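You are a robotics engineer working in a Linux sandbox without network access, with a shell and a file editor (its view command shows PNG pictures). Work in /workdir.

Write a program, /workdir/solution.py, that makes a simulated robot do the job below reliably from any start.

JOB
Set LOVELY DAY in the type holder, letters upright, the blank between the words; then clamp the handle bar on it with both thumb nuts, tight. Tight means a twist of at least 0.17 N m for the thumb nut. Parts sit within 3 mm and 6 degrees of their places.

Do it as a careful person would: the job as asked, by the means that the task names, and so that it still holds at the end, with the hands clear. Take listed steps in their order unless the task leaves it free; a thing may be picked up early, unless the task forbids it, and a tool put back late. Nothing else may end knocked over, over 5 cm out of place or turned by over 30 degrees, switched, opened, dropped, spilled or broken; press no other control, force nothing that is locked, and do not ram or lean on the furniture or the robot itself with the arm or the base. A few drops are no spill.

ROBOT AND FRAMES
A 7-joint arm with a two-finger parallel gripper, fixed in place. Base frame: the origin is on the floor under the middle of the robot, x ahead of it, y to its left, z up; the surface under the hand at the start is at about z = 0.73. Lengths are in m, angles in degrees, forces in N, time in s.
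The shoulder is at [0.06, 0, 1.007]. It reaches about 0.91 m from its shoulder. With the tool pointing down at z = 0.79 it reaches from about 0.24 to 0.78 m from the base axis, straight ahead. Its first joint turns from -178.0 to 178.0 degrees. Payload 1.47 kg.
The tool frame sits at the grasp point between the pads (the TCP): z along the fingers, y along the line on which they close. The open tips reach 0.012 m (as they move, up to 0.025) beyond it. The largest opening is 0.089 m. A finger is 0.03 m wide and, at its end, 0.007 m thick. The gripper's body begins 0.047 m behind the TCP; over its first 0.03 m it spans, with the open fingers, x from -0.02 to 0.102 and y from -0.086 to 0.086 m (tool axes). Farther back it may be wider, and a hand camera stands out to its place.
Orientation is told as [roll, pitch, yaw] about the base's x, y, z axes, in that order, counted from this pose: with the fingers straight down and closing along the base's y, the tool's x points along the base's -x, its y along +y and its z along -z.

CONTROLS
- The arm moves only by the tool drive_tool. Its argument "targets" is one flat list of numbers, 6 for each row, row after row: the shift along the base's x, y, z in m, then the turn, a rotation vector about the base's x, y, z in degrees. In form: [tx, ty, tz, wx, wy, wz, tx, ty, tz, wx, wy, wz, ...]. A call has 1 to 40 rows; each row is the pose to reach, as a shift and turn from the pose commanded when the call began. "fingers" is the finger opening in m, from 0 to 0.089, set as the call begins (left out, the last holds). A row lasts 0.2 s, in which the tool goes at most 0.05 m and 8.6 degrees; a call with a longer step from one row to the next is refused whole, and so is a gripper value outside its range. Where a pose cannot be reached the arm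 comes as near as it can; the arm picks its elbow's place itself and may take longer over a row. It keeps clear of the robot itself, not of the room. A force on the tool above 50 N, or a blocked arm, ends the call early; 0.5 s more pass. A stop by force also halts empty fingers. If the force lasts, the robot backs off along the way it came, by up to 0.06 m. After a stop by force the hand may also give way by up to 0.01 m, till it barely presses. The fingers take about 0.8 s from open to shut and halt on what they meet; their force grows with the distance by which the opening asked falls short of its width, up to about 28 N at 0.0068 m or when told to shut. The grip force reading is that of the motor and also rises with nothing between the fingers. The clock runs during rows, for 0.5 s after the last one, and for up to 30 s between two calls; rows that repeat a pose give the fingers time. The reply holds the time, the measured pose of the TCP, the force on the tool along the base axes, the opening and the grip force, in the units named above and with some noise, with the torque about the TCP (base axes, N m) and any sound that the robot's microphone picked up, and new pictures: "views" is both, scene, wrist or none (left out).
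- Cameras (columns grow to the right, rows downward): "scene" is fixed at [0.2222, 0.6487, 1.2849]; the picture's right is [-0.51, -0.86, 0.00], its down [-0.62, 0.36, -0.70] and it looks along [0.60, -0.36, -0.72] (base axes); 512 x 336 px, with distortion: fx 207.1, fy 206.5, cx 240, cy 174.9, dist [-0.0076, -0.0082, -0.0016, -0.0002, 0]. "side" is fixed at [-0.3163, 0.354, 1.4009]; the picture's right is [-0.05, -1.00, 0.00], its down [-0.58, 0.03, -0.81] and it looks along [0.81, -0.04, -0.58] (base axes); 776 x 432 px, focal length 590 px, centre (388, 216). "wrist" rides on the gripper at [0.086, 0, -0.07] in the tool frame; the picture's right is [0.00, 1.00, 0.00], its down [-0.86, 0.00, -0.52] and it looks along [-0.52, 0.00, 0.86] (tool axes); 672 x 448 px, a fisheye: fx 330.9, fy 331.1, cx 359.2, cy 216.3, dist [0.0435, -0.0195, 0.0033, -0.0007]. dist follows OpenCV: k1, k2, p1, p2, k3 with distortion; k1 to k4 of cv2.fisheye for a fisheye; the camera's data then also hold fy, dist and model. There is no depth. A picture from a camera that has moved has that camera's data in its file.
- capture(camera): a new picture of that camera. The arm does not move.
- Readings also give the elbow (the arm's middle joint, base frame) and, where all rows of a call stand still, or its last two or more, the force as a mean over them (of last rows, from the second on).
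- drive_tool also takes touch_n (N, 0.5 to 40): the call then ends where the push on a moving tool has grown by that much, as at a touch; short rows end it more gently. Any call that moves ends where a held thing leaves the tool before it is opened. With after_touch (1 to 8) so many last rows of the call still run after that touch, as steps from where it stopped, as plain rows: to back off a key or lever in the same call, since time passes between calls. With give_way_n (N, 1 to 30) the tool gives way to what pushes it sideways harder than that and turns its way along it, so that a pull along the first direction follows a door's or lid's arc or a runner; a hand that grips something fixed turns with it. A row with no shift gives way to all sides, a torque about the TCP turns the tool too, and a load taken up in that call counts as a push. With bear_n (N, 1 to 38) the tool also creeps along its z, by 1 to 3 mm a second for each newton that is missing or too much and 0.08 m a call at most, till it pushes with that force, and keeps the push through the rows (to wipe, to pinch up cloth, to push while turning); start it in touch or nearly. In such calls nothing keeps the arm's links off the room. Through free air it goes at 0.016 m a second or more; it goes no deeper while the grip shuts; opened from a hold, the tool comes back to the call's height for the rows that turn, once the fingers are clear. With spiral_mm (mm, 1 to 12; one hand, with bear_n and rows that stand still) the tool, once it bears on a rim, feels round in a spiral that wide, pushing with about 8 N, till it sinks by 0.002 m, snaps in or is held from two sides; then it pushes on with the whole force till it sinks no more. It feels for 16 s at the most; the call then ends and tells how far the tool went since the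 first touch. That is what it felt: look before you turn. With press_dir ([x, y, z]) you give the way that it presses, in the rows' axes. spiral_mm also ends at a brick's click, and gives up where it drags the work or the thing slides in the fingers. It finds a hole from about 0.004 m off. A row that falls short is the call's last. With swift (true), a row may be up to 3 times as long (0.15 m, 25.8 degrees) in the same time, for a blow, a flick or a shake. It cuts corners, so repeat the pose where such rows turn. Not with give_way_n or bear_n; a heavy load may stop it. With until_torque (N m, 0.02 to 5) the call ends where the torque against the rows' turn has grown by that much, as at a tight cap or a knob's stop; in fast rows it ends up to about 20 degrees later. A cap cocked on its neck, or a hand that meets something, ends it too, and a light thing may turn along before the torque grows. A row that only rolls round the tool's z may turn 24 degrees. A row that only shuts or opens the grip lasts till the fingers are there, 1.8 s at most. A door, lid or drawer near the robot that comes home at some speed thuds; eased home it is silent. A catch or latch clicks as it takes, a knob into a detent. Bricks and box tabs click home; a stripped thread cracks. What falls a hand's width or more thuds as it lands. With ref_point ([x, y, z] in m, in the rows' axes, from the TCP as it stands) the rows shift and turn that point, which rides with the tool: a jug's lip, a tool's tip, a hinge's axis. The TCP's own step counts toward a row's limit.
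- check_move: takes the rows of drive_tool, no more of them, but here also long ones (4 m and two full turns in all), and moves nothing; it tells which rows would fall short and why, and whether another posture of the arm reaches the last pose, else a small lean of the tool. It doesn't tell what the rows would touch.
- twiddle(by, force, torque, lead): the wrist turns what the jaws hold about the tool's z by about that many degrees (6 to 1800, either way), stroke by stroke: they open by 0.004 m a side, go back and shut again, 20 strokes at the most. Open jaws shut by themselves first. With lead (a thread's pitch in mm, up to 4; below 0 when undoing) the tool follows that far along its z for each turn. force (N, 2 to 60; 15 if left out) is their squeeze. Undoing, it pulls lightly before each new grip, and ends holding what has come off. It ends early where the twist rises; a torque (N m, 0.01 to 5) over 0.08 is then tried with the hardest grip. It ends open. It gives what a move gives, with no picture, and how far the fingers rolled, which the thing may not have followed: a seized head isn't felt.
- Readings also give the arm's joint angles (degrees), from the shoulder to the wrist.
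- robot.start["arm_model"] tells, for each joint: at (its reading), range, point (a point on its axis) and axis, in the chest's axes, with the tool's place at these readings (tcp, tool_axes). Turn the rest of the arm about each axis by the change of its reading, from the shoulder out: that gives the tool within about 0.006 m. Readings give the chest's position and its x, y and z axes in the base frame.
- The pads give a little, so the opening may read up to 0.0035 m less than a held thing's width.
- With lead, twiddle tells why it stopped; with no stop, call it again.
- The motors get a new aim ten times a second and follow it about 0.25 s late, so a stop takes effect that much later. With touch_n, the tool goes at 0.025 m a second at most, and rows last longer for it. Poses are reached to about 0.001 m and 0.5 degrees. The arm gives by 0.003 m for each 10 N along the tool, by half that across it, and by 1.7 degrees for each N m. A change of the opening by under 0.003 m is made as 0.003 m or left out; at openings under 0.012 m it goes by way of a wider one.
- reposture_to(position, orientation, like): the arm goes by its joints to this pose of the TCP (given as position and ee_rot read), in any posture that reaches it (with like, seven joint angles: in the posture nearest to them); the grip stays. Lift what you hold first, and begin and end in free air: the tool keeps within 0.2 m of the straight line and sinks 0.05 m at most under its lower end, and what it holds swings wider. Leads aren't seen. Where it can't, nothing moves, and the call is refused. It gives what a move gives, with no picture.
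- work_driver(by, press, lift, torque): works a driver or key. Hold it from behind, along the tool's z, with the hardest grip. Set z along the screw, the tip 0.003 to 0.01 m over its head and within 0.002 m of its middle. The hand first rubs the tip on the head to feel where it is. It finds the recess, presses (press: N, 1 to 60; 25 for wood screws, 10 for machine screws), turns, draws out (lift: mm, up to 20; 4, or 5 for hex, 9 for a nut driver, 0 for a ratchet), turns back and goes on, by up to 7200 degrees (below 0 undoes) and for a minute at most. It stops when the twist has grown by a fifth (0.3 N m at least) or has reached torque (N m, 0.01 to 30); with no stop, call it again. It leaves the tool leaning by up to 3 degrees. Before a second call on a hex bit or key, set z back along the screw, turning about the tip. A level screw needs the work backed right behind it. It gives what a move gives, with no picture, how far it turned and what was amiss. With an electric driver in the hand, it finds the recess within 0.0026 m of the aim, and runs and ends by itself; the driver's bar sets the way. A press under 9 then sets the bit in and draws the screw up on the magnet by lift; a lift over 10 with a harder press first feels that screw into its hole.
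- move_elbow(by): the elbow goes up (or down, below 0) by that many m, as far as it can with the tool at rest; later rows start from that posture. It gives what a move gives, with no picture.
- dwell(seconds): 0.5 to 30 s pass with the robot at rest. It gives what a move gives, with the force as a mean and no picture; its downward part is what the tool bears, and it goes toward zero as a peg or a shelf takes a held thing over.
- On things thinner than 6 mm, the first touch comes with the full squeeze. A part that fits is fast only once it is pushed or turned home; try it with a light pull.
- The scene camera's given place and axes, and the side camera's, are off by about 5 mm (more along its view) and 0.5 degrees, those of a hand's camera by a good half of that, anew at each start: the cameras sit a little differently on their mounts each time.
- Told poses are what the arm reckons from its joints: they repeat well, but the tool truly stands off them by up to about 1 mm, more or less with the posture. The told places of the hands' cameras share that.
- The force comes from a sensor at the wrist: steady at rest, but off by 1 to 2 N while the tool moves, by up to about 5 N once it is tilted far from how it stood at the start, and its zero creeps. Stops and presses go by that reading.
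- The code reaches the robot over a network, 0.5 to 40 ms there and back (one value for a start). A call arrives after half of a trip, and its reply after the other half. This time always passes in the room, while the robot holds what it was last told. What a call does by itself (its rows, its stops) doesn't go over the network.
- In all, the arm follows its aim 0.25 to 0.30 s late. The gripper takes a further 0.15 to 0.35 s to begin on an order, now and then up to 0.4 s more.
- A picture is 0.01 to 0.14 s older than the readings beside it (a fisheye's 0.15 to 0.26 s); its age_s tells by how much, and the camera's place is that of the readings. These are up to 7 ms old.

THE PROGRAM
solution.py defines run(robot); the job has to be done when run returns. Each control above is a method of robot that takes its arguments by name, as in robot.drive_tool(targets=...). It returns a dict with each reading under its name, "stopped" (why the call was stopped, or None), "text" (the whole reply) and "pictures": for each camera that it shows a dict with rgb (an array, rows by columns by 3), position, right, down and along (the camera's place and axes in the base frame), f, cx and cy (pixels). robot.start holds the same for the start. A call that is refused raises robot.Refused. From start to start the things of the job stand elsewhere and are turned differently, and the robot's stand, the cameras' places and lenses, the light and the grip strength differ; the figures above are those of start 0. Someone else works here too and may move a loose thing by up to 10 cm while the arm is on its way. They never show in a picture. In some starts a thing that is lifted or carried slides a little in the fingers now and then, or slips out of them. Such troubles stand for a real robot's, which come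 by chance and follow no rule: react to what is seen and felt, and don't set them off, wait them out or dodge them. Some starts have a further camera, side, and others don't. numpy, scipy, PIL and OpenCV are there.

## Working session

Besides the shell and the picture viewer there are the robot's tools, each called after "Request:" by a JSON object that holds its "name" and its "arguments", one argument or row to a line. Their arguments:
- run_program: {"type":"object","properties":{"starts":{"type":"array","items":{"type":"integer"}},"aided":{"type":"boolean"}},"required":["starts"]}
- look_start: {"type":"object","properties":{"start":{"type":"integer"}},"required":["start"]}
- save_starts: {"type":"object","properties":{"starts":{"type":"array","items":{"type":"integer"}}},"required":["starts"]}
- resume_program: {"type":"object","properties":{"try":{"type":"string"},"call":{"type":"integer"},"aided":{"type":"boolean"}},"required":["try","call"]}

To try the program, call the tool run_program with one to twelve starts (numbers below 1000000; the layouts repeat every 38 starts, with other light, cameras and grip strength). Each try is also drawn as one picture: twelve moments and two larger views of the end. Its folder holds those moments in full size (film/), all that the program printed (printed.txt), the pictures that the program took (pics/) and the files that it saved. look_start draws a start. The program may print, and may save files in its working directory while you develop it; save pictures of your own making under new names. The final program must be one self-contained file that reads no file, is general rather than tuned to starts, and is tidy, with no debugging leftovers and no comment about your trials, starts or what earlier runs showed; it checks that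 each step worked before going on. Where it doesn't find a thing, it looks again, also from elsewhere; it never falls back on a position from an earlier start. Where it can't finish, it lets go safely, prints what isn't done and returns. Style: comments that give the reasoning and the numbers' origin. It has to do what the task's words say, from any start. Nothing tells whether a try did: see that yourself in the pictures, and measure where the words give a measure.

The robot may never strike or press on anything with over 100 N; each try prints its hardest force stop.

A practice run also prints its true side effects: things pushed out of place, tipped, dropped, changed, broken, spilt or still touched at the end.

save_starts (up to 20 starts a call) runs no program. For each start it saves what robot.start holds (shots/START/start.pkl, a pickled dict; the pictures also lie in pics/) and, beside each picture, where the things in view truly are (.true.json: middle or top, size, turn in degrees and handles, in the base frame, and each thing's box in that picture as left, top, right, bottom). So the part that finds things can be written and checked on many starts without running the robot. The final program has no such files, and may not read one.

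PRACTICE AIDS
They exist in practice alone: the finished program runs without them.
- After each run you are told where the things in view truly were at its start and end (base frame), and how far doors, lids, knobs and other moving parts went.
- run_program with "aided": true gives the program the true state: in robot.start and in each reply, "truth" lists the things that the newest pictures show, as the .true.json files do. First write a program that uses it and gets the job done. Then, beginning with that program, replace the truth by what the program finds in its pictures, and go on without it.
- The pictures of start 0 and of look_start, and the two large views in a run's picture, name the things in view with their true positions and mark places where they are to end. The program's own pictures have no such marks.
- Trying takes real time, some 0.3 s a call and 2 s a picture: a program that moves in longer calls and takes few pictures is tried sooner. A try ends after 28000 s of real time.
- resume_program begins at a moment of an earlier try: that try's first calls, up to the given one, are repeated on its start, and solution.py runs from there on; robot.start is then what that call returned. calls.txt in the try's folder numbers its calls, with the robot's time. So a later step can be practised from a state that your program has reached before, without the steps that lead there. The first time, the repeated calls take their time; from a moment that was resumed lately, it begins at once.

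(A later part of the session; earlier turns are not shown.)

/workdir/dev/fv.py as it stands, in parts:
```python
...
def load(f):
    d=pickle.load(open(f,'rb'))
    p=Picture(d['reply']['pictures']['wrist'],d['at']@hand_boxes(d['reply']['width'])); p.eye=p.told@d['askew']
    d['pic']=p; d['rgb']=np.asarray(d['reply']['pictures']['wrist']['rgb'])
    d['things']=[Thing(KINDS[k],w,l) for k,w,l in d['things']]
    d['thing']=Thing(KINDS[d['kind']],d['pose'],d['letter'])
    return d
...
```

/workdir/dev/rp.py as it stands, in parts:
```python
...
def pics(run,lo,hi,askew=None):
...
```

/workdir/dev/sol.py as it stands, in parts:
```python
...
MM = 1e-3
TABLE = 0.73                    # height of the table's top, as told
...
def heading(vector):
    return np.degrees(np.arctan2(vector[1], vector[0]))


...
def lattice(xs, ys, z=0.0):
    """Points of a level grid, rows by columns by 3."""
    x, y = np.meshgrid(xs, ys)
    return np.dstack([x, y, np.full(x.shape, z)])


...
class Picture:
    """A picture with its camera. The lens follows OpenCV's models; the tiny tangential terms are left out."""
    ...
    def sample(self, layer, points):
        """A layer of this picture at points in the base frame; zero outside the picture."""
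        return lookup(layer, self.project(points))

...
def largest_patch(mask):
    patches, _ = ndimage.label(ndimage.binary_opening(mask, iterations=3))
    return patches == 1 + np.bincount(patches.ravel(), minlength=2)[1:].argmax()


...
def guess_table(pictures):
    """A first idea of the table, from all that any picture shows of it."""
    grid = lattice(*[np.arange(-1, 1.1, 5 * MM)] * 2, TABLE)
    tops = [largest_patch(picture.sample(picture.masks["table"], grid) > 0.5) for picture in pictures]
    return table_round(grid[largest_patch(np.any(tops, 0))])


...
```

```bash
cd /workdir; cat dev/parts/70_job.py
```

```text
# ---------------------------------------------------------------- looking

class Eyes:
    """Takes the pictures and keeps the scene up to date."""

    def __init__(self, robot, scene, arm):
        self.scene, self.arm = scene, arm
        self.first = [Picture(data) for data in robot.start["pictures"].values()]
        self.lens = carry(inverse(arm.at), robot.start["pictures"]["wrist"]["position"])
        self.askew = None                   # the camera's true pose in its told one, once that is known

    def picture(self):
        picture = self.arm.picture()
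        picture.eye = picture.told if self.askew is None else picture.told @ self.askew
        return picture

    def look(self, target, facing, slant, distance):
        """A picture of a point, taken toward a heading and slanting that much from the vertical, or None.

        The aim is 16 degrees off the tool's z, in the part of the picture that the fingers leave free.
        A view that is out of reach or too near the wall is tried again from nearer the robot.
        """
        arm, scene = self.arm, self.scene
        axes = pose(axes=spin(2, facing) @ spin(1, 16 - slant)) @ DOWN
        lens = target + distance * spin(2, facing) @ spin(1, -slant) @ Z
        inward = unit((arm.kinematics.shoulder + 0.25 * scene.table[:3, 1] - lens) * [1, 1, 0])
        for back, swing in itertools.product(np.arange(0, 0.25, 0.03), (0, 25, -25)):
            tool = pose(lens + back * inward, spin(2, swing)) @ axes @ pose(-self.lens)
            q, strain = arm.kinematics.solve(tool)
            if strain < 4:
                body = arm.body(q, arm.width)
                if (clearance(body, scene.wall) > 36 * MM and clearance(body, scene.solids()) > 15 * MM
                        and -extent(body, -Z) > scene.sky and arm.travel(tool)):
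                    return self.picture()
        return None

    def close_up(self, target):
        """Two near pictures of a point, from either side along the table."""
        self.arm.fingers(WIDE)
        pictures = [self.look(target, heading(self.scene.table[:3, 0]) + facing, 15, 0.21) for facing in (0, 180)]
        return [picture for picture in pictures if picture]

    def overview(self):
        """The fixed cameras may miss an end of the table, so the hand looks at both from high up.

        Seen from afar, the table may seem up to 35 mm wider than it is, so the wall is taken to be nearer.
        """
        scene = self.scene
        scene.set_table(*guess_table(self.first), wall_gap=-10 * MM)
        ahead = heading(scene.table[:3, 1])
        more = [self.look(spin(2, ahead + side) @ [0.5, 0, TABLE], ahead + 180, 5, 0.38) for side in (25, -25)]
        scene.set_table(*guess_table(self.first + [p for p in more if p]), wall_gap=-10 * MM)

    def sweep(self, passes):
        """Passes along the table, each at a depth (-1 front, 1 back), toward a heading and at a slant."""
        table, (length, width) = self.scene.table, self.scene.half
        foot = carry(inverse(table), self.arm.kinematics.shoulder)[0]
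        stops = np.linspace(min(length - 0.1, foot + 0.5) - 0.04, max(-length + 0.1, foot - 0.45) + 0.04, 5)
        pictures = [self.look(carry(table, (along, depth * width, 0)), heading(table[:3, 0]) + facing, slant, 0.27)
                    for k, (depth, facing, slant) in enumerate(passes) for along in stops[::(-1) ** k]]
        return [picture for picture in pictures if picture]

    def survey(self, is_complete):
        """Finds everything anew. Three directions keep any part from hiding behind another; if a part is
        missing all the same, three more follow."""
        scene, pictures = self.scene, []
        self.arm.fingers(WIDE)
        if self.askew is None:
            self.overview()
        for passes in ([(0.6, -90, 0), (-0.45, 0, 20), (0.15, 180, 20)], [(-0.7, -90, 0), (0.4, 0, 5), (-0.5, 180, 5)]):
            pictures += self.sweep(passes)
            if self.askew is None:
                for _ in range(2):          # with a rough correction, more of the sightings are matched up
                    askew = calibrate(group_labels(pictures, scene))
                    for picture in pictures:
                        picture.eye = picture.told @ askew
                grid = table_grid(scene, 2 * MM, 0, 0.06)
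                top = largest_patch(vote(pictures, masks_of(pictures, "table"), grid) > 0.5)
                scene.set_table(*table_round(grid[top]), wall_gap=13 * MM)      # measured: 15 to 17 mm
                self.askew = askew
            scene.things = find_things(scene, pictures)
            if is_complete():
                return
        raise Trouble("not all the parts are in sight")

    def glance(self):
        """A picture from where the hand is. Bare table in the place of a part means that someone moved it."""
        picture = self.picture()
        for thing in self.scene.things:
            core = carry(thing.solids[0], list(itertools.product((-0.6, 0, 0.6), repeat=3)))
            core = core[picture.sees(core, self.arm.at @ self.arm.load[:1]) & (picture.detail(core) > 0.8)]
            if len(core) > 12 and picture.sample(picture.masks["bare"], core).mean() > 0.6:
                raise Trouble(f"the {thing.kind.name} is no longer where it was")
        return picture

    def refit(self, thing, pictures, spread, riders=()):
        """The pose of a thing near its supposed one, as some pictures show it.

        Letters that ride on it count too, since their labels are far sharper marks than any edge.
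        """
        def hiding(part):
            return np.concatenate([bodies([t for t in self.scene.things if t is not part]), self.arm.at @ self.arm.load[:1]])

        def labelled(part):
            return part.letter and any(label_shows(part.pose, picture, hiding(part)) for picture in pictures)

        parts = [thing] + list(filter(labelled, riders))
        scores = [(matcher(part, pictures, hiding(part)), inverse(thing.pose) @ part.pose) for part in parts]
        where, match = climb(lambda poses: np.mean([score(poses @ at) for score, at in scores], 0), thing.pose, spread)
        if match < (0.65 if labelled(thing) else 0.22 if thing.kind is HOLDER else 0.33):
            raise Trouble(f"the {thing.kind.name} is not where it should be")
        return where


# ---------------------------------------------------------------- handling

GENTLE = 4          # N: twice the force sensor's error in motion, and too little to shift the loose holder
# Shifts with which to feel for a hole: like a sunflower's seeds they fill a disc of 3 mm evenly, from the middle out.
ASIDE = [pose(0.6 * MM * np.sqrt(k) * spin(2, 137.5 * k) @ X) for k in range(25)]


class Hand:
    """Picks things up and puts them down. All that goes down goes slowly and stops at a touch of a few newtons."""

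    def __init__(self, scene, arm, eyes, planner):
        self.scene, self.arm, self.eyes, self.planner = scene, arm, eyes, planner
        self.held = None                    # the thing in the fingers, with the pose from which it was taken
        self.grasp = None

    def hover(self, tool):
        if not self.arm.travel(self.arm.above(tool, self.arm.load)):
            raise Trouble("the arm finds no way through the air")
        self.check_grip()

    def lower(self, tool, step=0.04, touch=GENTLE):
        """Goes down to a pose; tells how far short of it a touch ended the move."""
        self.arm.line(tool, step, touch_n=touch)
        self.check_grip()
        return self.arm.at[2, 3] - tool[2, 3]

    def press(self, force, sway=0):
        """Bears down for a while, perhaps swaying to and fro in three directions; tells how far the hand sank."""
        arm, aim, height = self.arm, self.arm.aim, self.arm.at[2, 3]
        ways = spin(2, [0, 60, 120] if sway else [0]) @ X
        arm.drive([pose(side * sway * way) @ aim for way in ways for side in (1, 1, -1, -1, -1, 1, 0)],
                  bear_n=force, press_dir=[0, 0, -1])
        arm.aim = raised(aim, arm.at[2, 3] - aim[2, 3] - 0.5 * MM * force)     # measured: the command leads by that
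        self.check_grip()
        return height - arm.at[2, 3]

    def ease_in(self, tool, up):
        """Lowers a block into its pocket, which leaves it 0.6 mm of play, to a height over the tool's pose at home.

        A block that only rubs goes on under a steady push. One that bears on the rim, 15 to 21 mm short,
        is lifted off and tried a little aside.
        """
        def short():
            return self.arm.at[2, 3] - tool[2, 3]

        for aside in ASIDE:
            self.lower(raised(aside @ tool, 24 * MM))
            if self.lower(raised(aside @ tool, up - MM)) < 3 * MM:
                return
            while short() > up + 2 * MM and self.press(8) > MM:
                pass
            self.arm.line(raised(self.arm.at, MM))
            if short() < 14.5 * MM:
                return
            if short() > 24 * MM:
                break
            self.arm.line(raised(self.arm.at, 24 * MM - short()))
        raise Trouble(f"the {self.held.kind.name} does not go into its pocket")

    def slip_over(self, tool, drop, swing):
        """Lowers the bar or a nut over the studs, which leave it 1 mm of play; there it sinks deeper by a drop.

        Where it lands on a stud's tip, it is lifted off and tried a little aside, and turned by up to a swing.
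        The bar can also catch 6 mm short of home; swaying frees it.
        """
        highest = drop
        for k, aside in enumerate(ASIDE):
            aside = aside @ about(tool[:3, 3], swing * np.sin(2 * k))
            self.lower(raised(aside @ tool, highest + 4 * MM))
            short = self.lower(raised(aside @ tool, -MM), step=2 * MM, touch=3) - MM
            highest = max(highest, short)
            if short < highest - 0.6 * drop:
                for sway in (1.5 * MM, 1.5 * MM, 2.5 * MM):
                    short -= self.press(5, sway) if short > 1.5 * MM else 0
                if short < 7.5 * MM:
                    return
            if highest > drop + 8 * MM:
                break
            self.arm.line(raised(self.arm.at, highest + 4 * MM - short))
        raise Trouble(f"the {self.held.kind.name} does not go over the stud")

    def rise(self):
        self.arm.line(self.arm.above(self.arm.aim, self.arm.load), step=0.015)
        self.check_grip()

    def holding(self):
        """The pads give, so the opening reads up to 3.5 mm less than the width."""
        return self.held is not None and -3.5 * MM < self.arm.width - self.grasp.width < 2 * MM

    def check_grip(self):
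        if self.held and not self.holding():
            raise Trouble(f"the {self.held.kind.name} is not in the fingers")

    def opening(self, tool, width, but):
        """The wider of two openings, where the neighbours leave room for it."""
        solids = self.scene.solids(but=(but,))
        wide, narrow = (self.planner.effort(tool, width, solids, slack=k * SLACK) for k in (2, 1))
        return width + SLACK * (2 if wide < narrow + 0.6 else 1)

    def take(self, thing, grasp):
        arm, tool = self.arm, thing.pose @ inverse(grasp.grip)
        arm.fingers(self.opening(tool, grasp.width, thing))
        self.hover(tool)
        spin_doubt = 0 if thing.kind is NUT and thing.upright else 1 if thing.kind is BAR else 3
        thing.pose = self.eyes.refit(thing, [self.eyes.glance()], [1.5, 1.5, 0, 0, 0, spin_doubt])
        tool = thing.pose @ inverse(grasp.grip)
        short = self.lower(tool)
        if short > 3 * MM:
            raise Trouble(f"the fingers met something beside the {thing.kind.name}")
        if arm.reply["stopped"]:            # a tip is on the table
            arm.line(raised(arm.at, 1.5 * MM))
        arm.fingers(0)
        self.held, self.grasp = thing, grasp._replace(grip=inverse(arm.at) @ thing.pose)
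        self.grasp.grip[1, 3] = grasp.grip[1, 3]        # the pads have centred it
        self.scene.things.remove(thing)
        arm.load = self.grasp.grip @ thing.kind.solids
        self.check_grip()

    def release(self, where):
        arm, thing = self.arm, self.held
        arm.fingers(self.opening(arm.at, self.grasp.width, None))
        self.held, arm.load, thing.pose = None, boxes(), where
        self.scene.things.append(thing)
        self.rise()

    def tool_for(self, goal):
        return goal @ inverse(self.grasp.grip)

    def park(self, goal):
        """Puts the held thing down on the table and makes sure that it stays as it was put."""
        thing = self.held
        self.hover(self.tool_for(goal))
        self.eyes.glance()
        if self.lower(raised(self.tool_for(goal), -MM)) > 10 * MM:
            raise Trouble(f"something is in the way under the {thing.kind.name}")
        self.release(raised(goal, TABLE + extent(goal @ thing.kind.solids, -Z)))
        pictures = self.eyes.close_up(thing.at)
        thing.pose = self.eyes.refit(thing, pictures, [2, 2, 0, 0, 0, 3])
        if thing.kind is BLANK and thing.pose[2, 2] < -0.9:
            thing.pose = thing.pose @ turned(0, 180)
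        if thing.kind is LETTER and thing.upright and not thing.letter:
            read_label(thing, pictures)
            if not thing.letter:
                raise Trouble("a label can't be read")

    def let_go(self):
        """After a mishap: what is still held goes back where it came from, and the hand into free air."""
        arm = self.arm
        if self.holding():
            tool = self.held.pose @ inverse(self.grasp.grip)
            try:
                self.rise()
                self.hover(tool)
            except Trouble:
                tool = raised(arm.aim, TABLE + extent(arm.aim @ arm.load, -Z))
            if self.holding():
                arm.line(tool, touch_n=GENTLE)
        self.held, arm.load = None, boxes()
        if arm.reply["grip_force"] > 5:     # fingers that are open already could only push something over
            arm.fingers(min(WIDE, max(arm.width + SLACK, 0.02)))
        self.rise()
```

```bash
cd /workdir; cat dev/parts/80_job.py; head -30 runs/046_start154/calls.txt | cut -c1-260
```

```text
# ---------------------------------------------------------------- the job

STEPS = ("setting the type", "laying the handle bar on it", "starting the thumb nuts", "tightening them")
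MISHAPS = 15                    # each of the 13 parts may slip from the fingers once, and then some
ENGAGED, HOME = 57, 51.3        # mm: the middle of a nut that has dropped onto its thread, and of one on the plate
PITCH = 1 * MM
ELBOW_ROOM = 85 * MM            # what the hand needs between a stud and the wall
SNUG = 0.1                      # N m: clearly more than the 0.03 of a nut that runs free
ENOUGH = 0.21                   # N m: the 0.17 asked for, and the 0.04 by which readings scatter
TIGHT = 0.26                    # N m: the aim; weak fingers may slip round the nut a little before that


class Job:
    def __init__(self, robot):
        self.scene = Scene()
        self.arm = Arm(robot, self.scene)
        self.eyes = Eyes(robot, self.scene, self.arm)
        self.planner = Planner(self.scene, self.arm)
        self.hand = Hand(self.scene, self.arm, self.eyes, self.planner)
        self.done = 0                       # how many of the steps
        self.holder_came_from = None

    # ------------------------------------------------------------ what stands where

    @property
    def holder(self):
        return self.scene.all(HOLDER)[0]

    def seat(self, k):
        return self.holder.pose @ pose(np.array([POCKETS[k], 0, TYPE_HEIGHT - (15 if WORDS[k] == " " else TALL / 2)]) * MM)

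    def on_stud(self, end, height):
        return self.holder.pose @ pose(np.array([end * STUD, 0, height]) * MM)

    def blocks_for(self, k):
        return [t for t in self.scene.all(LETTER, BLANK) if (t.letter if t.kind is LETTER else " ") == WORDS[k]]

    def block_in(self, k):
        """The right block, if it sits in a pocket the right way round."""
        for thing in self.blocks_for(k):
            along = thing.pose[:3, 0] @ self.holder.pose[:3, 0]
            if thing.upright and apart(thing.pose, self.seat(k)) < 3 * MM and (
                    abs(along) if thing.kind is BLANK else along) > np.cos(np.radians(6)):
                return thing
        return None

    def bar_on(self):
        """The bar, if both its holes are round the studs; a nut takes it the last 6 mm down."""
        for bar in self.scene.all(BAR):
            holes = carry(inverse(self.holder.pose) @ bar.pose, np.outer(ENDS, STUD * MM * X)) / MM
            if (abs(abs(holes) - [STUD, 0, MOUNTED + 2]) < [4, 4, 7]).all():
                return bar
        return None

    def nut_on(self, end):
        return next((t for t in self.scene.all(NUT) if t.pose[2, 2] > 0.95 and t.at[2] > TABLE + 45 * MM
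                     and np.hypot(*(t.at - self.on_stud(end, 0)[:3, 3])[:2]) < 6 * MM), None)

    def mounted(self):
        """Everything that is in its place on the holder."""
        things = [*map(self.block_in, range(len(WORDS))), self.bar_on(), *map(self.nut_on, ENDS)]
        return [thing for thing in things if thing]

    def take_stock(self):
        """After a survey: settles which way the text runs, and tells whether all parts have been found."""
        scene = self.scene
        if [len(scene.all(kind)) for kind in (HOLDER, BAR, NUT)] != [1, 1, 2]:
            return False
        # The holder is alike at both ends. The text is to be upright for the robot, unless it has been begun.
        ways = []
        for _ in ENDS:
            self.holder.pose = self.holder.pose @ turned(2, 180)
            ways.append((len(self.mounted()) + 0.1 * self.holder.pose[:3, 1] @ self.holder.at, self.holder.pose))
        self.holder.pose = max(ways, key=lambda way: way[0])[1]
        over_type = self.holder.pose @ boxes((-100, 100, -20, 20, 30, 90))
        if self.done and clearance(scene.all(BAR)[0].solids, over_type) < 0:        # it hides the proofread type
            scene.things = [t for t in scene.things if t.kind not in (LETTER, BLANK)]
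            return True
        letters = Counter(t.letter for t in scene.all(LETTER) if t.letter)
        return len(scene.all(LETTER)) == len(WORDS) - 1 and len(scene.all(BLANK)) == 1 and letters <= Counter(WORDS)

    def find_holder(self, pictures, yaw_doubt=0):
        """Refits the holder, with all that is on it, and gives the correction."""
        change = self.eyes.refit(self.holder, pictures, [0.8, 0.8, 0, 0, 0, yaw_doubt], self.mounted())
        change = change @ inverse(self.holder.pose)
        for thing in self.mounted() + [self.holder]:
            thing.pose = change @ thing.pose
        return change

    # ------------------------------------------------------------ bringing parts to the holder

    def fetch(self, choices, goals):
        """Regrasps and clears the way as needed, and ends holding one of some things; gives the goal for it."""
        for _ in range(6):
            move = self.planner.next_move(choices, goals, self.mounted())
            self.hand.take(move.thing, move.grasp)
            self.hand.rise()
            if any(move.goal is goal.pose for goal in goals):
                return move.goal
            self.hand.park(move.goal)
            if not goals and move.thing.upright and move.thing in choices:
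                return None
        raise Trouble(f"the {choices[0].kind.name} can't be got into a good grasp")

    def insert(self, goal, up=0):
        """Brings the held thing to its place on the holder, lets go of it that much higher, and sees that it is in."""
        hand, thing = self.hand, self.hand.held
        hand.hover(hand.tool_for(raised(goal, up)))
        is_block = thing.kind in (LETTER, BLANK)            # the bar and the nuts hide too much to tell the heading
        goal = self.find_holder([self.eyes.glance()], yaw_doubt=0.3 * is_block) @ goal
        if is_block:
            hand.ease_in(hand.tool_for(goal), up)
        elif thing.kind is BAR:
            hand.slip_over(hand.tool_for(goal), drop=17 * MM, swing=0.5)
        else:
            hand.slip_over(hand.tool_for(goal), drop=4 * MM, swing=0)
        hand.release(goal)
        self.confirm(thing, [self.eyes.glance()])

    def confirm(self, thing, pictures):
        """The thing is to be seen where it belongs. Seen aslant, one that is stuck too high seems shifted."""
        seen = self.eyes.refit(thing, pictures, [0.7, 0.7, 0, 0, 0, 0])
        if apart(seen, thing.pose) > (5 if thing.kind is BAR else 3) * MM:
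            raise Trouble(f"the {thing.kind.name} has not settled in its place")

    def set_type(self):
        for thing in self.scene.all(LETTER):
            if not thing.letter:            # a label is read once its block stands upright
                self.fetch([thing], [])
        if not self.take_stock():
            raise Trouble("the labels do not spell the words")
        for k in range(len(WORDS)):
            if self.block_in(k):
                continue
            # Where the fingers have no room beside the neighbours, a block is let go part of the way in.
            goals = [Goal(cost, raised(self.seat(k), up * MM) @ turned(2, turn))
                     for cost, up in ((0, 0), (4, 9), (5, 12.5)) for turn in ((0, 180) if WORDS[k] == " " else (0,))]
            goal = self.fetch([t for t in self.blocks_for(k) if t not in self.mounted()], goals)
            up = goal[2, 3] - self.seat(k)[2, 3]
            self.insert(raised(goal, -up), up)

    def proofread(self):
        """Looks over the whole line before the bar covers it. Its length also gives the holder's exact heading."""
        pictures = self.eyes.close_up(self.holder.at + TALL * MM * Z)
        self.find_holder(pictures, yaw_doubt=0.3)
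        for k in range(len(WORDS)):
            self.confirm(self.block_in(k), pictures)

    def mount_bar(self):
        goals = [Goal(0, raised(self.holder.pose, MOUNTED * MM) @ turned(2, turn)) for turn in (0, 180)]
        self.insert(self.fetch(self.scene.all(BAR), goals))

    def draw_out(self):
        """Beside the wall the hand has no room for the nuts. So the holder is drawn out by the bar's grip,
        to less than the 5 cm allowed from where it first stood, and turned a little toward the line of the wall."""
        scene, arm, hand, holder, bar = self.scene, self.arm, self.hand, self.holder, self.bar_on()
        askew = wrap(2 * heading(holder.pose[:3, 0] @ scene.table[:3, :3])) / 2
        shift = self.holder_came_from - 45 * MM * scene.table[:3, 1] - holder.at
        change = pose(shift) @ about(holder.at, np.clip(-askew, -6, 6))
        in_the_way = [t for t in scene.all(NUT, NUT_BLOCK, REST)
                      if t not in self.mounted() and clearance(change @ holder.solids, t.solids) < 5 * MM]
        if np.linalg.norm(shift) < 8 * MM or any(thing.kind is not NUT for thing in in_the_way):
            return
        for nut in in_the_way:
            self.fetch([nut], [])
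        move = self.planner.direct(bar, [Goal(0, change @ bar.pose)])
        if move:
            hand.take(bar, move.grasp)
            arm.line(change @ arm.aim, step=3 * MM, touch_n=15)
            for thing in self.mounted() + [holder]:
                thing.pose = change @ thing.pose
            hand.release(change @ bar.pose)
            self.eyes.survey(self.take_stock)

    def start_nut(self, end):
        goals = [Goal(0, self.on_stud(end, ENGAGED) @ turned(2, turn)) for turn in range(0, 360, 20)]
        self.insert(self.fetch([t for t in self.scene.all(NUT) if t not in self.mounted()], goals))

    # ------------------------------------------------------------ turning the nuts

    def twist(self, nut):
        """The torque that a nut holds against the hand: the one about the TCP, and that of the force on its lever."""
        return self.arm.reply["moment"][2] + np.cross(self.arm.at[:3, 3] - nut.at, self.arm.force)[2]

    def turn_nut(self, end, most, torque, step):
        """Turns a nut on, stroke by stroke, by at most some degrees or until it holds a torque; gives what it held.

        The torque is read after each step of so many degrees. The highest reading may be a jolt, so the next counts.
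        """
        arm, hand, nut = self.arm, self.hand, self.nut_on(end)
        home = self.on_stud(end, HOME)
        middle, half = self.planner.stroke(nut, home)
        middle = pose(-home[:3, 3]) @ middle

        def round_stud(first, last, row=24):
            """The tool's poses from one angle of the stroke to another. A still row lets the fingers shut or open."""
            angles = np.linspace(first, last, int(np.ceil(abs(last - first) / row)) + 1)
            return [arm.aim] + [pose(nut.at, spin(2, angle)) @ middle for angle in angles[1:]]

        start = round_stud(0, half)[-1]
        arm.fingers(24 * MM + SLACK)
        hand.hover(start)
        nut.pose = self.eyes.refit(nut, [self.eyes.glance()], [1, 1, 0, 0, 0, 0])
        if hand.lower(round_stud(0, half)[-1]) > 3 * MM:
            raise Trouble("the fingers met something beside a thumb nut")
        twists = [0, 0]
        for _ in range(int(most / 2 / half)):
            free, angle = self.twist(nut), half
            while angle > -half and twists[0] < torque:
                last, angle = angle, max(angle - step, -half)
                arm.drive(round_stud(last, angle)[last < half:], fingers=0, swift=True)
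                if not -3.5 * MM < arm.width - 24 * MM < 2.5 * MM:
                    raise Trouble("a thumb nut is not in the fingers")
                twists = sorted(twists + [self.twist(nut) - free])[-2:]
            nut.pose = raised(nut.pose, -min(PITCH * (half - angle) / 360, nut.at[2] - home[2, 3]))
            arm.drive(round_stud(angle, half), fingers=24 * MM + SLACK, swift=True)
            if arm.reply["stopped"]:
                raise Trouble("the hand was held up beside a thumb nut")
            if twists[0] >= torque:
                break
        hand.rise()
        return twists[0]

    def tighten(self):
        """A nut that is tightened alone levers the bar up at the other end. So both are spun down to 1 mm over
        the plate, one is made snug, and then they are tightened in turn, the last time to check."""
        for end in ENDS:
            gap = self.nut_on(end).at[2] - TABLE - HOME * MM
            if gap > 1.5 * MM:
                self.turn_nut(end, (gap - MM) / PITCH * 360, SNUG, step=90)
        for end, torque in ((1, SNUG), (-1, TIGHT), (1, TIGHT), (-1, TIGHT)):
            if self.turn_nut(end, 1200, torque, step=7.5) < min(torque, ENOUGH):
                raise Trouble("a thumb nut does not get tight")

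    # ------------------------------------------------------------ the whole

    def work(self):
        """Surveys the table and does whatever is still to do."""
        self.eyes.survey(self.take_stock)
        if self.holder_came_from is None:
            self.holder_came_from = self.holder.at.copy()
        if self.scene.all(LETTER):
            self.done = 0
            self.set_type()
            self.proofread()
        self.done = 1
        if not self.bar_on():
            self.mount_bar()
        self.done = 2
        if clearance(self.holder.solids[1:], self.scene.wall) < ELBOW_ROOM:
            self.draw_out()
        for end in ENDS:
            if not self.nut_on(end):
                self.start_nut(end)
        self.done = 3
        self.tighten()
        self.done = 4


def run(robot):
    job = Job(robot)
    for mishaps in range(MISHAPS):
        try:
            job.work()
            break
        except (Trouble, robot.Refused) as trouble:
            print(f"Looking again: {trouble}.")
            job.hand.let_go()
            job.planner.whim = mishaps
    job.arm.line(raised(job.arm.aim, 0.05))
    print(f"Not done: {', '.join(STEPS[job.done:])}." if STEPS[job.done:] else "Done: the type is set and clamped.")
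1 1.0 s drive_tool
2 2.7 s reposture_to
3 4.2 s reposture_to
4 5.8 s reposture_to
5 7.3 s reposture_to
6 8.1 s drive_tool
7 10.5 s reposture_to
8 11.9 s reposture_to
9 13.5 s drive_tool
10 15.1 s reposture_to
11 16.6 s reposture_to
12 17.9 s reposture_to
13 18.7 s drive_tool
14 20.1 s reposture_to
15 20.8 s drive_tool
16 22.1 s reposture_to
17 22.9 s drive_tool
18 24.1 s reposture_to
19 24.8 s drive_tool
20 25.6 s drive_tool
21 27.1 s reposture_to
22 29.2 s reposture_to
23 30.8 s drive_tool
24 32.4 s reposture_to
25 34.6 s reposture_to
26 36.1 s drive_tool
27 37.7 s reposture_to
28 39.0 s reposture_to
29 40.4 s reposture_to
30 41.2 s drive_tool
```

```bash
cd /workdir; export OMP_NUM_THREADS=1 OPENBLAS_NUM_THREADS=1; cat > dev/t1.py <<'E'
from rp import *
st=pickle.load(open('/workdir/runs/046_start154/start.pkl','rb'))
first=[Picture(d) for d in st['pictures'].values()]
print(list(st['pictures']))
def show(t,h): 
    n=t[:3,1]; print('normal %.1f back edge %.3f half'%(heading(n),t[:3,3]@n+h[1]),h)
show(*guess_table(first))
more=pics('046_start154',7,11,np.eye(4))
show(*guess_table(first+more))
grid = lattice(*[np.arange(-1, 1.1, 5 * MM)] * 2, TABLE)
ims=[]
for p in first+more:
    m=p.sample(p.masks['table'],grid)>0.5
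    ims.append(np.uint8(m*100+largest_patch(m)*155))
    try: show(*guess_table([p]))
    except Exception as e: print(e)
Image.fromarray(np.hstack(ims)).save('/tmp/a.png')
E
cd dev; python3 t1.py; python3 -c "
from PIL import Image
r='/workdir/runs/046_start154/pics/'
ims=[Image.open(r+f).convert('RGB') for f in ('000_scene.png','000_side.png','000_wrist.png','007_wrist.png','011_wrist.png','020_wrist.png')]
W=Image.new('RGB',(776*3,448*2))
for i,m in enumerate(ims): W.paste(m,(776*(i%3),448*(i//3)))
W.resize((1552,598)).save('/tmp/b.png')"
```

```text
['scene', 'wrist', 'side']
normal 25.9 back edge 0.971 half [0.9  0.38]
normal 25.9 back edge 0.971 half [0.9  0.38]
normal 25.9 back edge 0.971 half [0.9 0.3]
normal 44.6 back edge 0.778 half [0.54 0.21]
normal 45.0 back edge 0.771 half [0.54 0.21]
normal 44.7 back edge 0.780 half [0.4  0.21]
normal 45.0 back edge 0.552 half [0.53 0.09]
```

View /tmp/a.png

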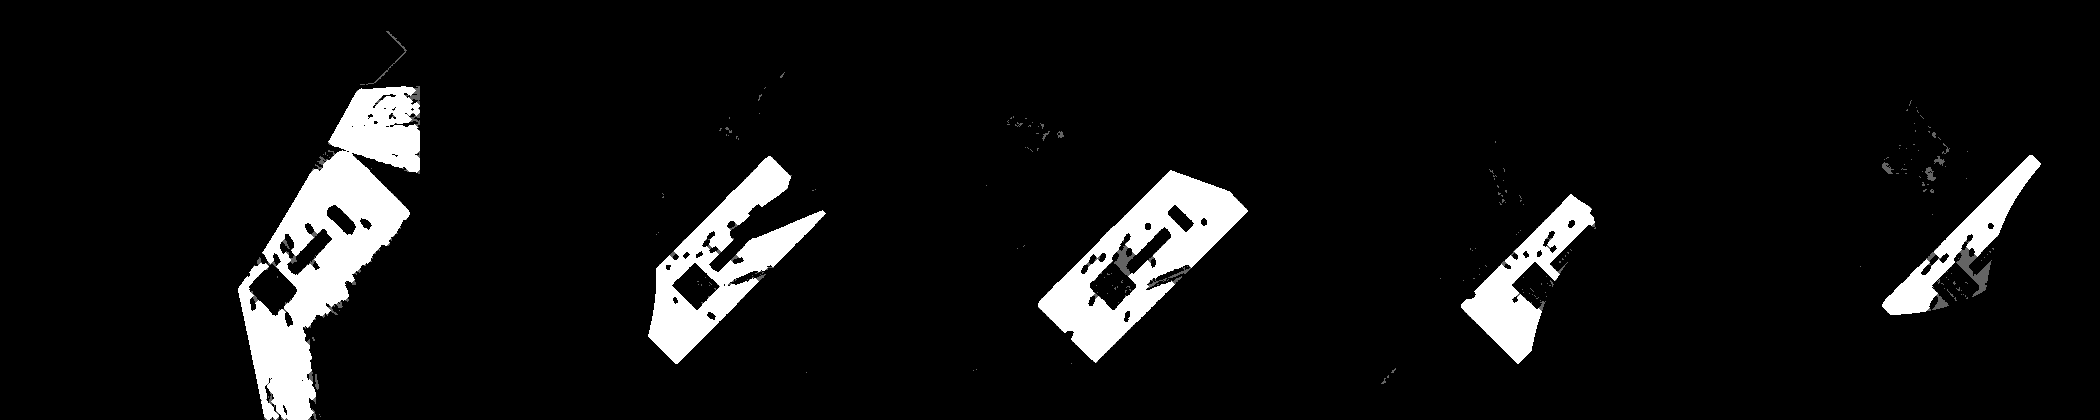

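View /tmp/b.png

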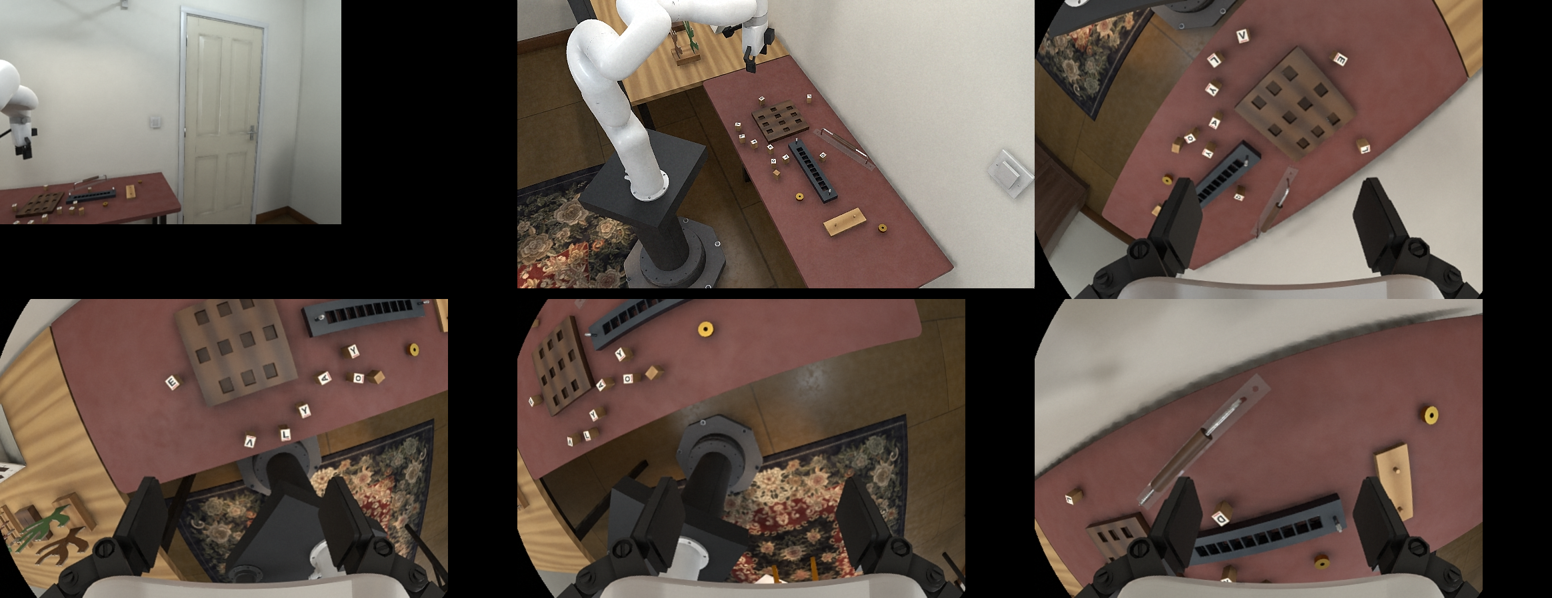

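```bash
cd /workdir; export OMP_NUM_THREADS=1 OPENBLAS_NUM_THREADS=1; cat runs/046_start154/pics/000_scene.json; cat > dev/t2.py <<'E'
from rp import *
st=pickle.load(open('/workdir/runs/046_start154/start.pkl','rb'))
p=Picture(st['pictures']['scene'])
Image.fromarray(np.uint8(p.masks['table']*255)).save('/tmp/a.png')
seen=set()
for f in sorted(glob.glob('/workdir/shots/*/start.pkl')+glob.glob('/workdir/runs/*/start.pkl')):
    st=pickle.load(open(f,'rb'))
    for k,d in st['pictures'].items():
        if k!='wrist': seen.add((k,d.get('model'),round(d['f']),tuple(np.round(d.get('dist',[]),2)),np.shape(d['rgb'])[:2]))
for s in sorted(seen,key=str)[::4]: print(s)
print(len(seen))
E
cd dev; python3 t2.py | sed 's/np.float64//g'
```

```text
{"position": [0.0531, -0.4983, 1.2871], "right": [0.4996, -0.8662, 0.0], "down": [-0.0792, -0.0457, -0.9958], "along": [0.8626, 0.4975, -0.0915], "f": 213.9, "cx": 240.0, "cy": 174.9, "fy": 213.4, "dist": [-0.0076, -0.0082, -0.0016, -0.0002, 0], "model": "radial", "age_s": 0.044}('scene', 'radial', 204, ((-0.01), (-0.01), (-0.0), (-0.0), (0.0)), (336, 512))
('scene', 'radial', 208, ((-0.01), (-0.01), (-0.0), (-0.0), (0.0)), (336, 512))
('scene', 'radial', 216, ((-0.01), (-0.01), (-0.0), (-0.0), (0.0)), (336, 512))
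('scene', 'radial', 223, ((-0.01), (-0.01), (-0.0), (-0.0), (0.0)), (336, 512))
('scene', 'radial', 229, ((-0.01), (-0.01), (-0.0), (-0.0), (0.0)), (336, 512))
('scene', 'radial', 235, ((-0.01), (-0.01), (-0.0), (-0.0), (0.0)), (336, 512))
('scene', 'radial', 240, ((-0.01), (-0.01), (-0.0), (-0.0), (0.0)), (336, 512))
('scene', 'radial', 246, ((-0.01), (-0.01), (-0.0), (-0.0), (0.0)), (336, 512))
('scene', 'radial', 250, ((-0.01), (-0.01), (-0.0), (-0.0), (0.0)), (336, 512))
('scene', 'radial', 257, ((-0.01), (-0.01), (-0.0), (-0.0), (0.0)), (336, 512))
('scene', 'radial', 263, ((-0.01), (-0.01), (-0.0), (-0.0), (0.0)), (336, 512))
('scene', 'radial', 270, ((-0.01), (-0.01), (-0.0), (-0.0), (0.0)), (336, 512))
('scene', 'radial', 279, ((-0.01), (-0.01), (-0.0), (-0.0), (0.0)), (336, 512))
('scene', 'radial', 289, ((-0.01), (-0.01), (-0.0), (-0.0), (0.0)), (336, 512))
('side', None, 380, (), (432, 776))
('side', None, 429, (), (432, 776))
('side', None, 462, (), (432, 776))
('side', None, 480, (), (432, 776))
('side', None, 486, (), (432, 776))
('side', None, 497, (), (432, 776))
('side', None, 511, (), (432, 776))
('side', None, 519, (), (432, 776))
('side', None, 530, (), (432, 776))
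('side', None, 538, (), (432, 776))
('side', None, 556, (), (432, 776))
('side', None, 572, (), (432, 776))
('side', None, 584, (), (432, 776))
108
```

View /tmp/a.png

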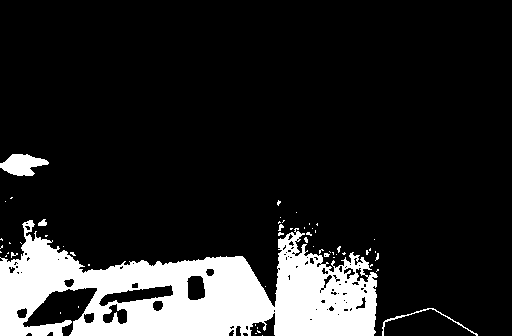

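```bash
cd /workdir; export OMP_NUM_THREADS=1 OPENBLAS_NUM_THREADS=1; cat > dev/t3.py <<'E'
from rp import *
H=[]
for f in sorted(glob.glob('/workdir/dev/cache/all*.pkl')):
    A,tb,half,T=pickle.load(open(f,'rb')); H.append(half*2)
H=np.array(H); print(len(H),H.min(0)*1e3,H.max(0)*1e3,np.median(H,0)*1e3); print(np.sort(H[:,0])*1e3); print(np.sort(H[:,1])*1e3)
E
cd dev; python3 t3.py; ls ../shots | wc -l; grep -E "SURVEY|LET GO" ../runs/046_start189/trace.txt | cut -c1-150 | head -8; grep -vE "inhand|held|refit|lower|twists" ../runs/046_start190/trace.txt | cut -c1-170 | sed -n '25,70p'
```

```text
27 [1082.  418.] [1086.  422.] [1084.    419.13]
[1082.   1082.   1082.   1082.   1082.44 1082.88 1083.15 1083.85 1084.   1084.   1084.   1084.   1084.   1084.   1084.   1084.   1084.   1085.35 1085.86 1086.   1086.   1086.   1086.   1086.
 1086.   1086.   1086.  ]
[418.   418.   418.   418.   418.   418.   418.   418.   418.   418.   418.   418.56 419.05 419.13 419.63 420.   420.   420.   420.   420.   420.   420.   420.   420.   420.08 420.6  422.  ]
38
   50 SURVEY 15 holder block bar V D E nut nut
  120 SURVEY 30 holder block bar D V E nut nut
  120 LET GO 0.0887 None | not all the parts are in sight
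  194 SURVEY 15 holder block bar V D E nut nut
  267 SURVEY 30 holder block bar V D E nut nut
  267 LET GO 0.0887 None | not all the parts are in sight
  341 SURVEY 15 holder block bar V D E nut nut
  413 SURVEY 30 holder block bar V D E nut nut
  463    eased 14.0 up 12 xy [-0.9 -1.3] [ 0.7 -1.5 -1.0] grip 27.4
  466 PICK Y [211.8 412.3 746.7] tilt 12 grip [-3.9 -0.0 32.5] w 16
  495    PRESS (8,) {} sank 0.7 [-2.1 -3.9  6.7] 
  500    PRESS (8,) {} sank 0.1 [-0.9 -3.6  6.8] 
  506    PRESS (8,) {} sank 0.0 [-1.5 -2.4  6.8] 
  511    PRESS (8,) {} sank 1.1 [-2.0 -3.2  6.3] 
  512    eased 12.0 up 12 xy [ 1.1 -1.1] [ 1.3 -1.7 -0.4] grip 27.7
  535 PICK bar [564.2 398.3 730.0] tilt 22 grip [-9.0 14.1 56.5] w 18
  558    PRESS (5, 0.0015) {} sank 0.1 [-1.7 -0.9  3.3] 
  562    PRESS (5, 0.0015) {} sank 0.0 [-1.5 -0.6  4.1] 
  567    PRESS (5, 0.0025) {} sank 0.1 [-0.9 -0.5  3.7] 
  571 PICK bar [574.2 483.0 765.0] tilt 22 grip [  9.0 -14.1  56.5] w 18
  590    SHORT [3.7 1.3 4.0] [-0.2 -1.5  1.4] {'touch_n': 15} [ 49.4  35.2  -4.7  98.5 -21.0  28.6 -72.9] []
  593    SHORT [-3.9 -1.8 -3.6] [ 0.1  1.4 -1.5] {} [ 48.3  31.4  -2.9  97.4 -18.9  34.7 -74.1] []
  642 SURVEY 15 holder rest block bar ? ? ? ? ? ? ? ? ? nut nut _~
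  642 PICK nut [740.7 194.9 738.5] tilt 0 grip [ 0.0  0.0 22.5] w 24
  690 PARK [677.1 -35.0 738.5]
  720 PICK nut [607.4 282.5 738.5] tilt 0 grip [-0.0  0.0 22.5] w 24
  763 PARK [549.7 304.4 738.5]
  795 PICK nut [548.8 304.5 738.5] tilt 45 grip [-9.0 -0.0 23.5] w 24
  855 LET GO 0.032 None | no way was found to move the thumb nut
  942 SURVEY 15 holder rest block bar ? ? ? ? ? ? ? ? ? nut nut
  942 PICK bar [572.1 483.5 765.0] tilt 18 grip [ 0.0 14.1 57.5] w 18
  982    SHORT [4.9 1.3 5.8] [-0.2 -1.8  1.1] {'touch_n': 15} [ 46.7  34.0  -3.9 100.2   3.1  26.8  85.4] []
  986    SHORT [-5.5 -1.7 -6.0] [-0.5 -0.8  1.7] {} [ 47.2  30.0  -4.2 101.2   2.1  29.5  84.6] []
 1045 SURVEY 15 holder rest block bar ? ? ? ? ? ? ? ? ? nut nut
 1045 LET GO 0.0887 None | no way was found to move the thumb nut
 1127 SURVEY 15 holder rest block bar ? ? ? Y ? ? ? ? ? nut nut
 1127 PICK bar [571.1 482.0 765.0] tilt 18 grip [  0.0 -14.1  57.5] w 18
 1178    SHORT [4.5 3.0 5.6] [ 0.3 -1.6  0.9] {'touch_n': 15} [ 44.6  33.9  -1.8 100.4   2.3  26.5 -94.6] []
 1181    SHORT [-4.5 -3.3 -5.1] [-0.4  1.3 -0.6] {} [ 44.2  30.4  -1.4  99.7   2.2  31.8 -93.7] []
 1232 SURVEY 15 holder rest block bar ? ? Y ? ? ? ? ? ? nut nut
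 1232 LET GO 0.0887 None | no way was found to move the thumb nut
 1310 SURVEY 15 holder rest block bar ? ? ? Y ? ? L ? ? nut nut
 1310 PICK bar [568.4 477.5 765.0] tilt 18 grip [  0.0 -14.1  57.5] w 18
 1360    SHORT [4.3 2.4 5.6] [ 0.1 -1.5  0.8] {'touch_n': 15} [ 42.2  33.8   0.9 100.4  -1.1  26.6 -92.2] []
 1363    SHORT [-4.8 -2.6 -5.5] [-0.1  1.5 -0.8] {} [ 41.4  30.4   1.8  99.8  -0.5  31.8 -91.8] []
 1416 SURVEY 15 holder rest block bar ? ? ? ? ? ? ? ? ? nut nut
 1416 LET GO 0.0887 None | no way was found to move the thumb nut
 1499 SURVEY 15 holder rest block bar ? ? Y ? ? L ? ? ? nut nut
 1499 PICK bar [569.2 478.3 765.0] tilt 18 grip [ -0.0 -14.1  57.5] w 18
 1548    SHORT [4.3 2.3 5.6] [ 0.4 -1.5  0.5] {'touch_n': 15} [ 41.7  33.9   1.4 100.4  -1.1  26.5 -92.4] []
 1551    SHORT [-4.2 -1.7 -5.0] [-0.2  1.3 -0.5] {} [ 41.0  30.6   2.3  99.5  -0.7  31.8 -92.1] []
 1600 SURVEY 15 holder rest block bar ? ? Y ? ? ? ? ? ? nut nut
 1600 LET GO 0.0887 None | no way was found to move the thumb nut
 1683 SURVEY 15 holder rest block bar ? ? Y ? ? ? ? ? ? nut nut ?~
```

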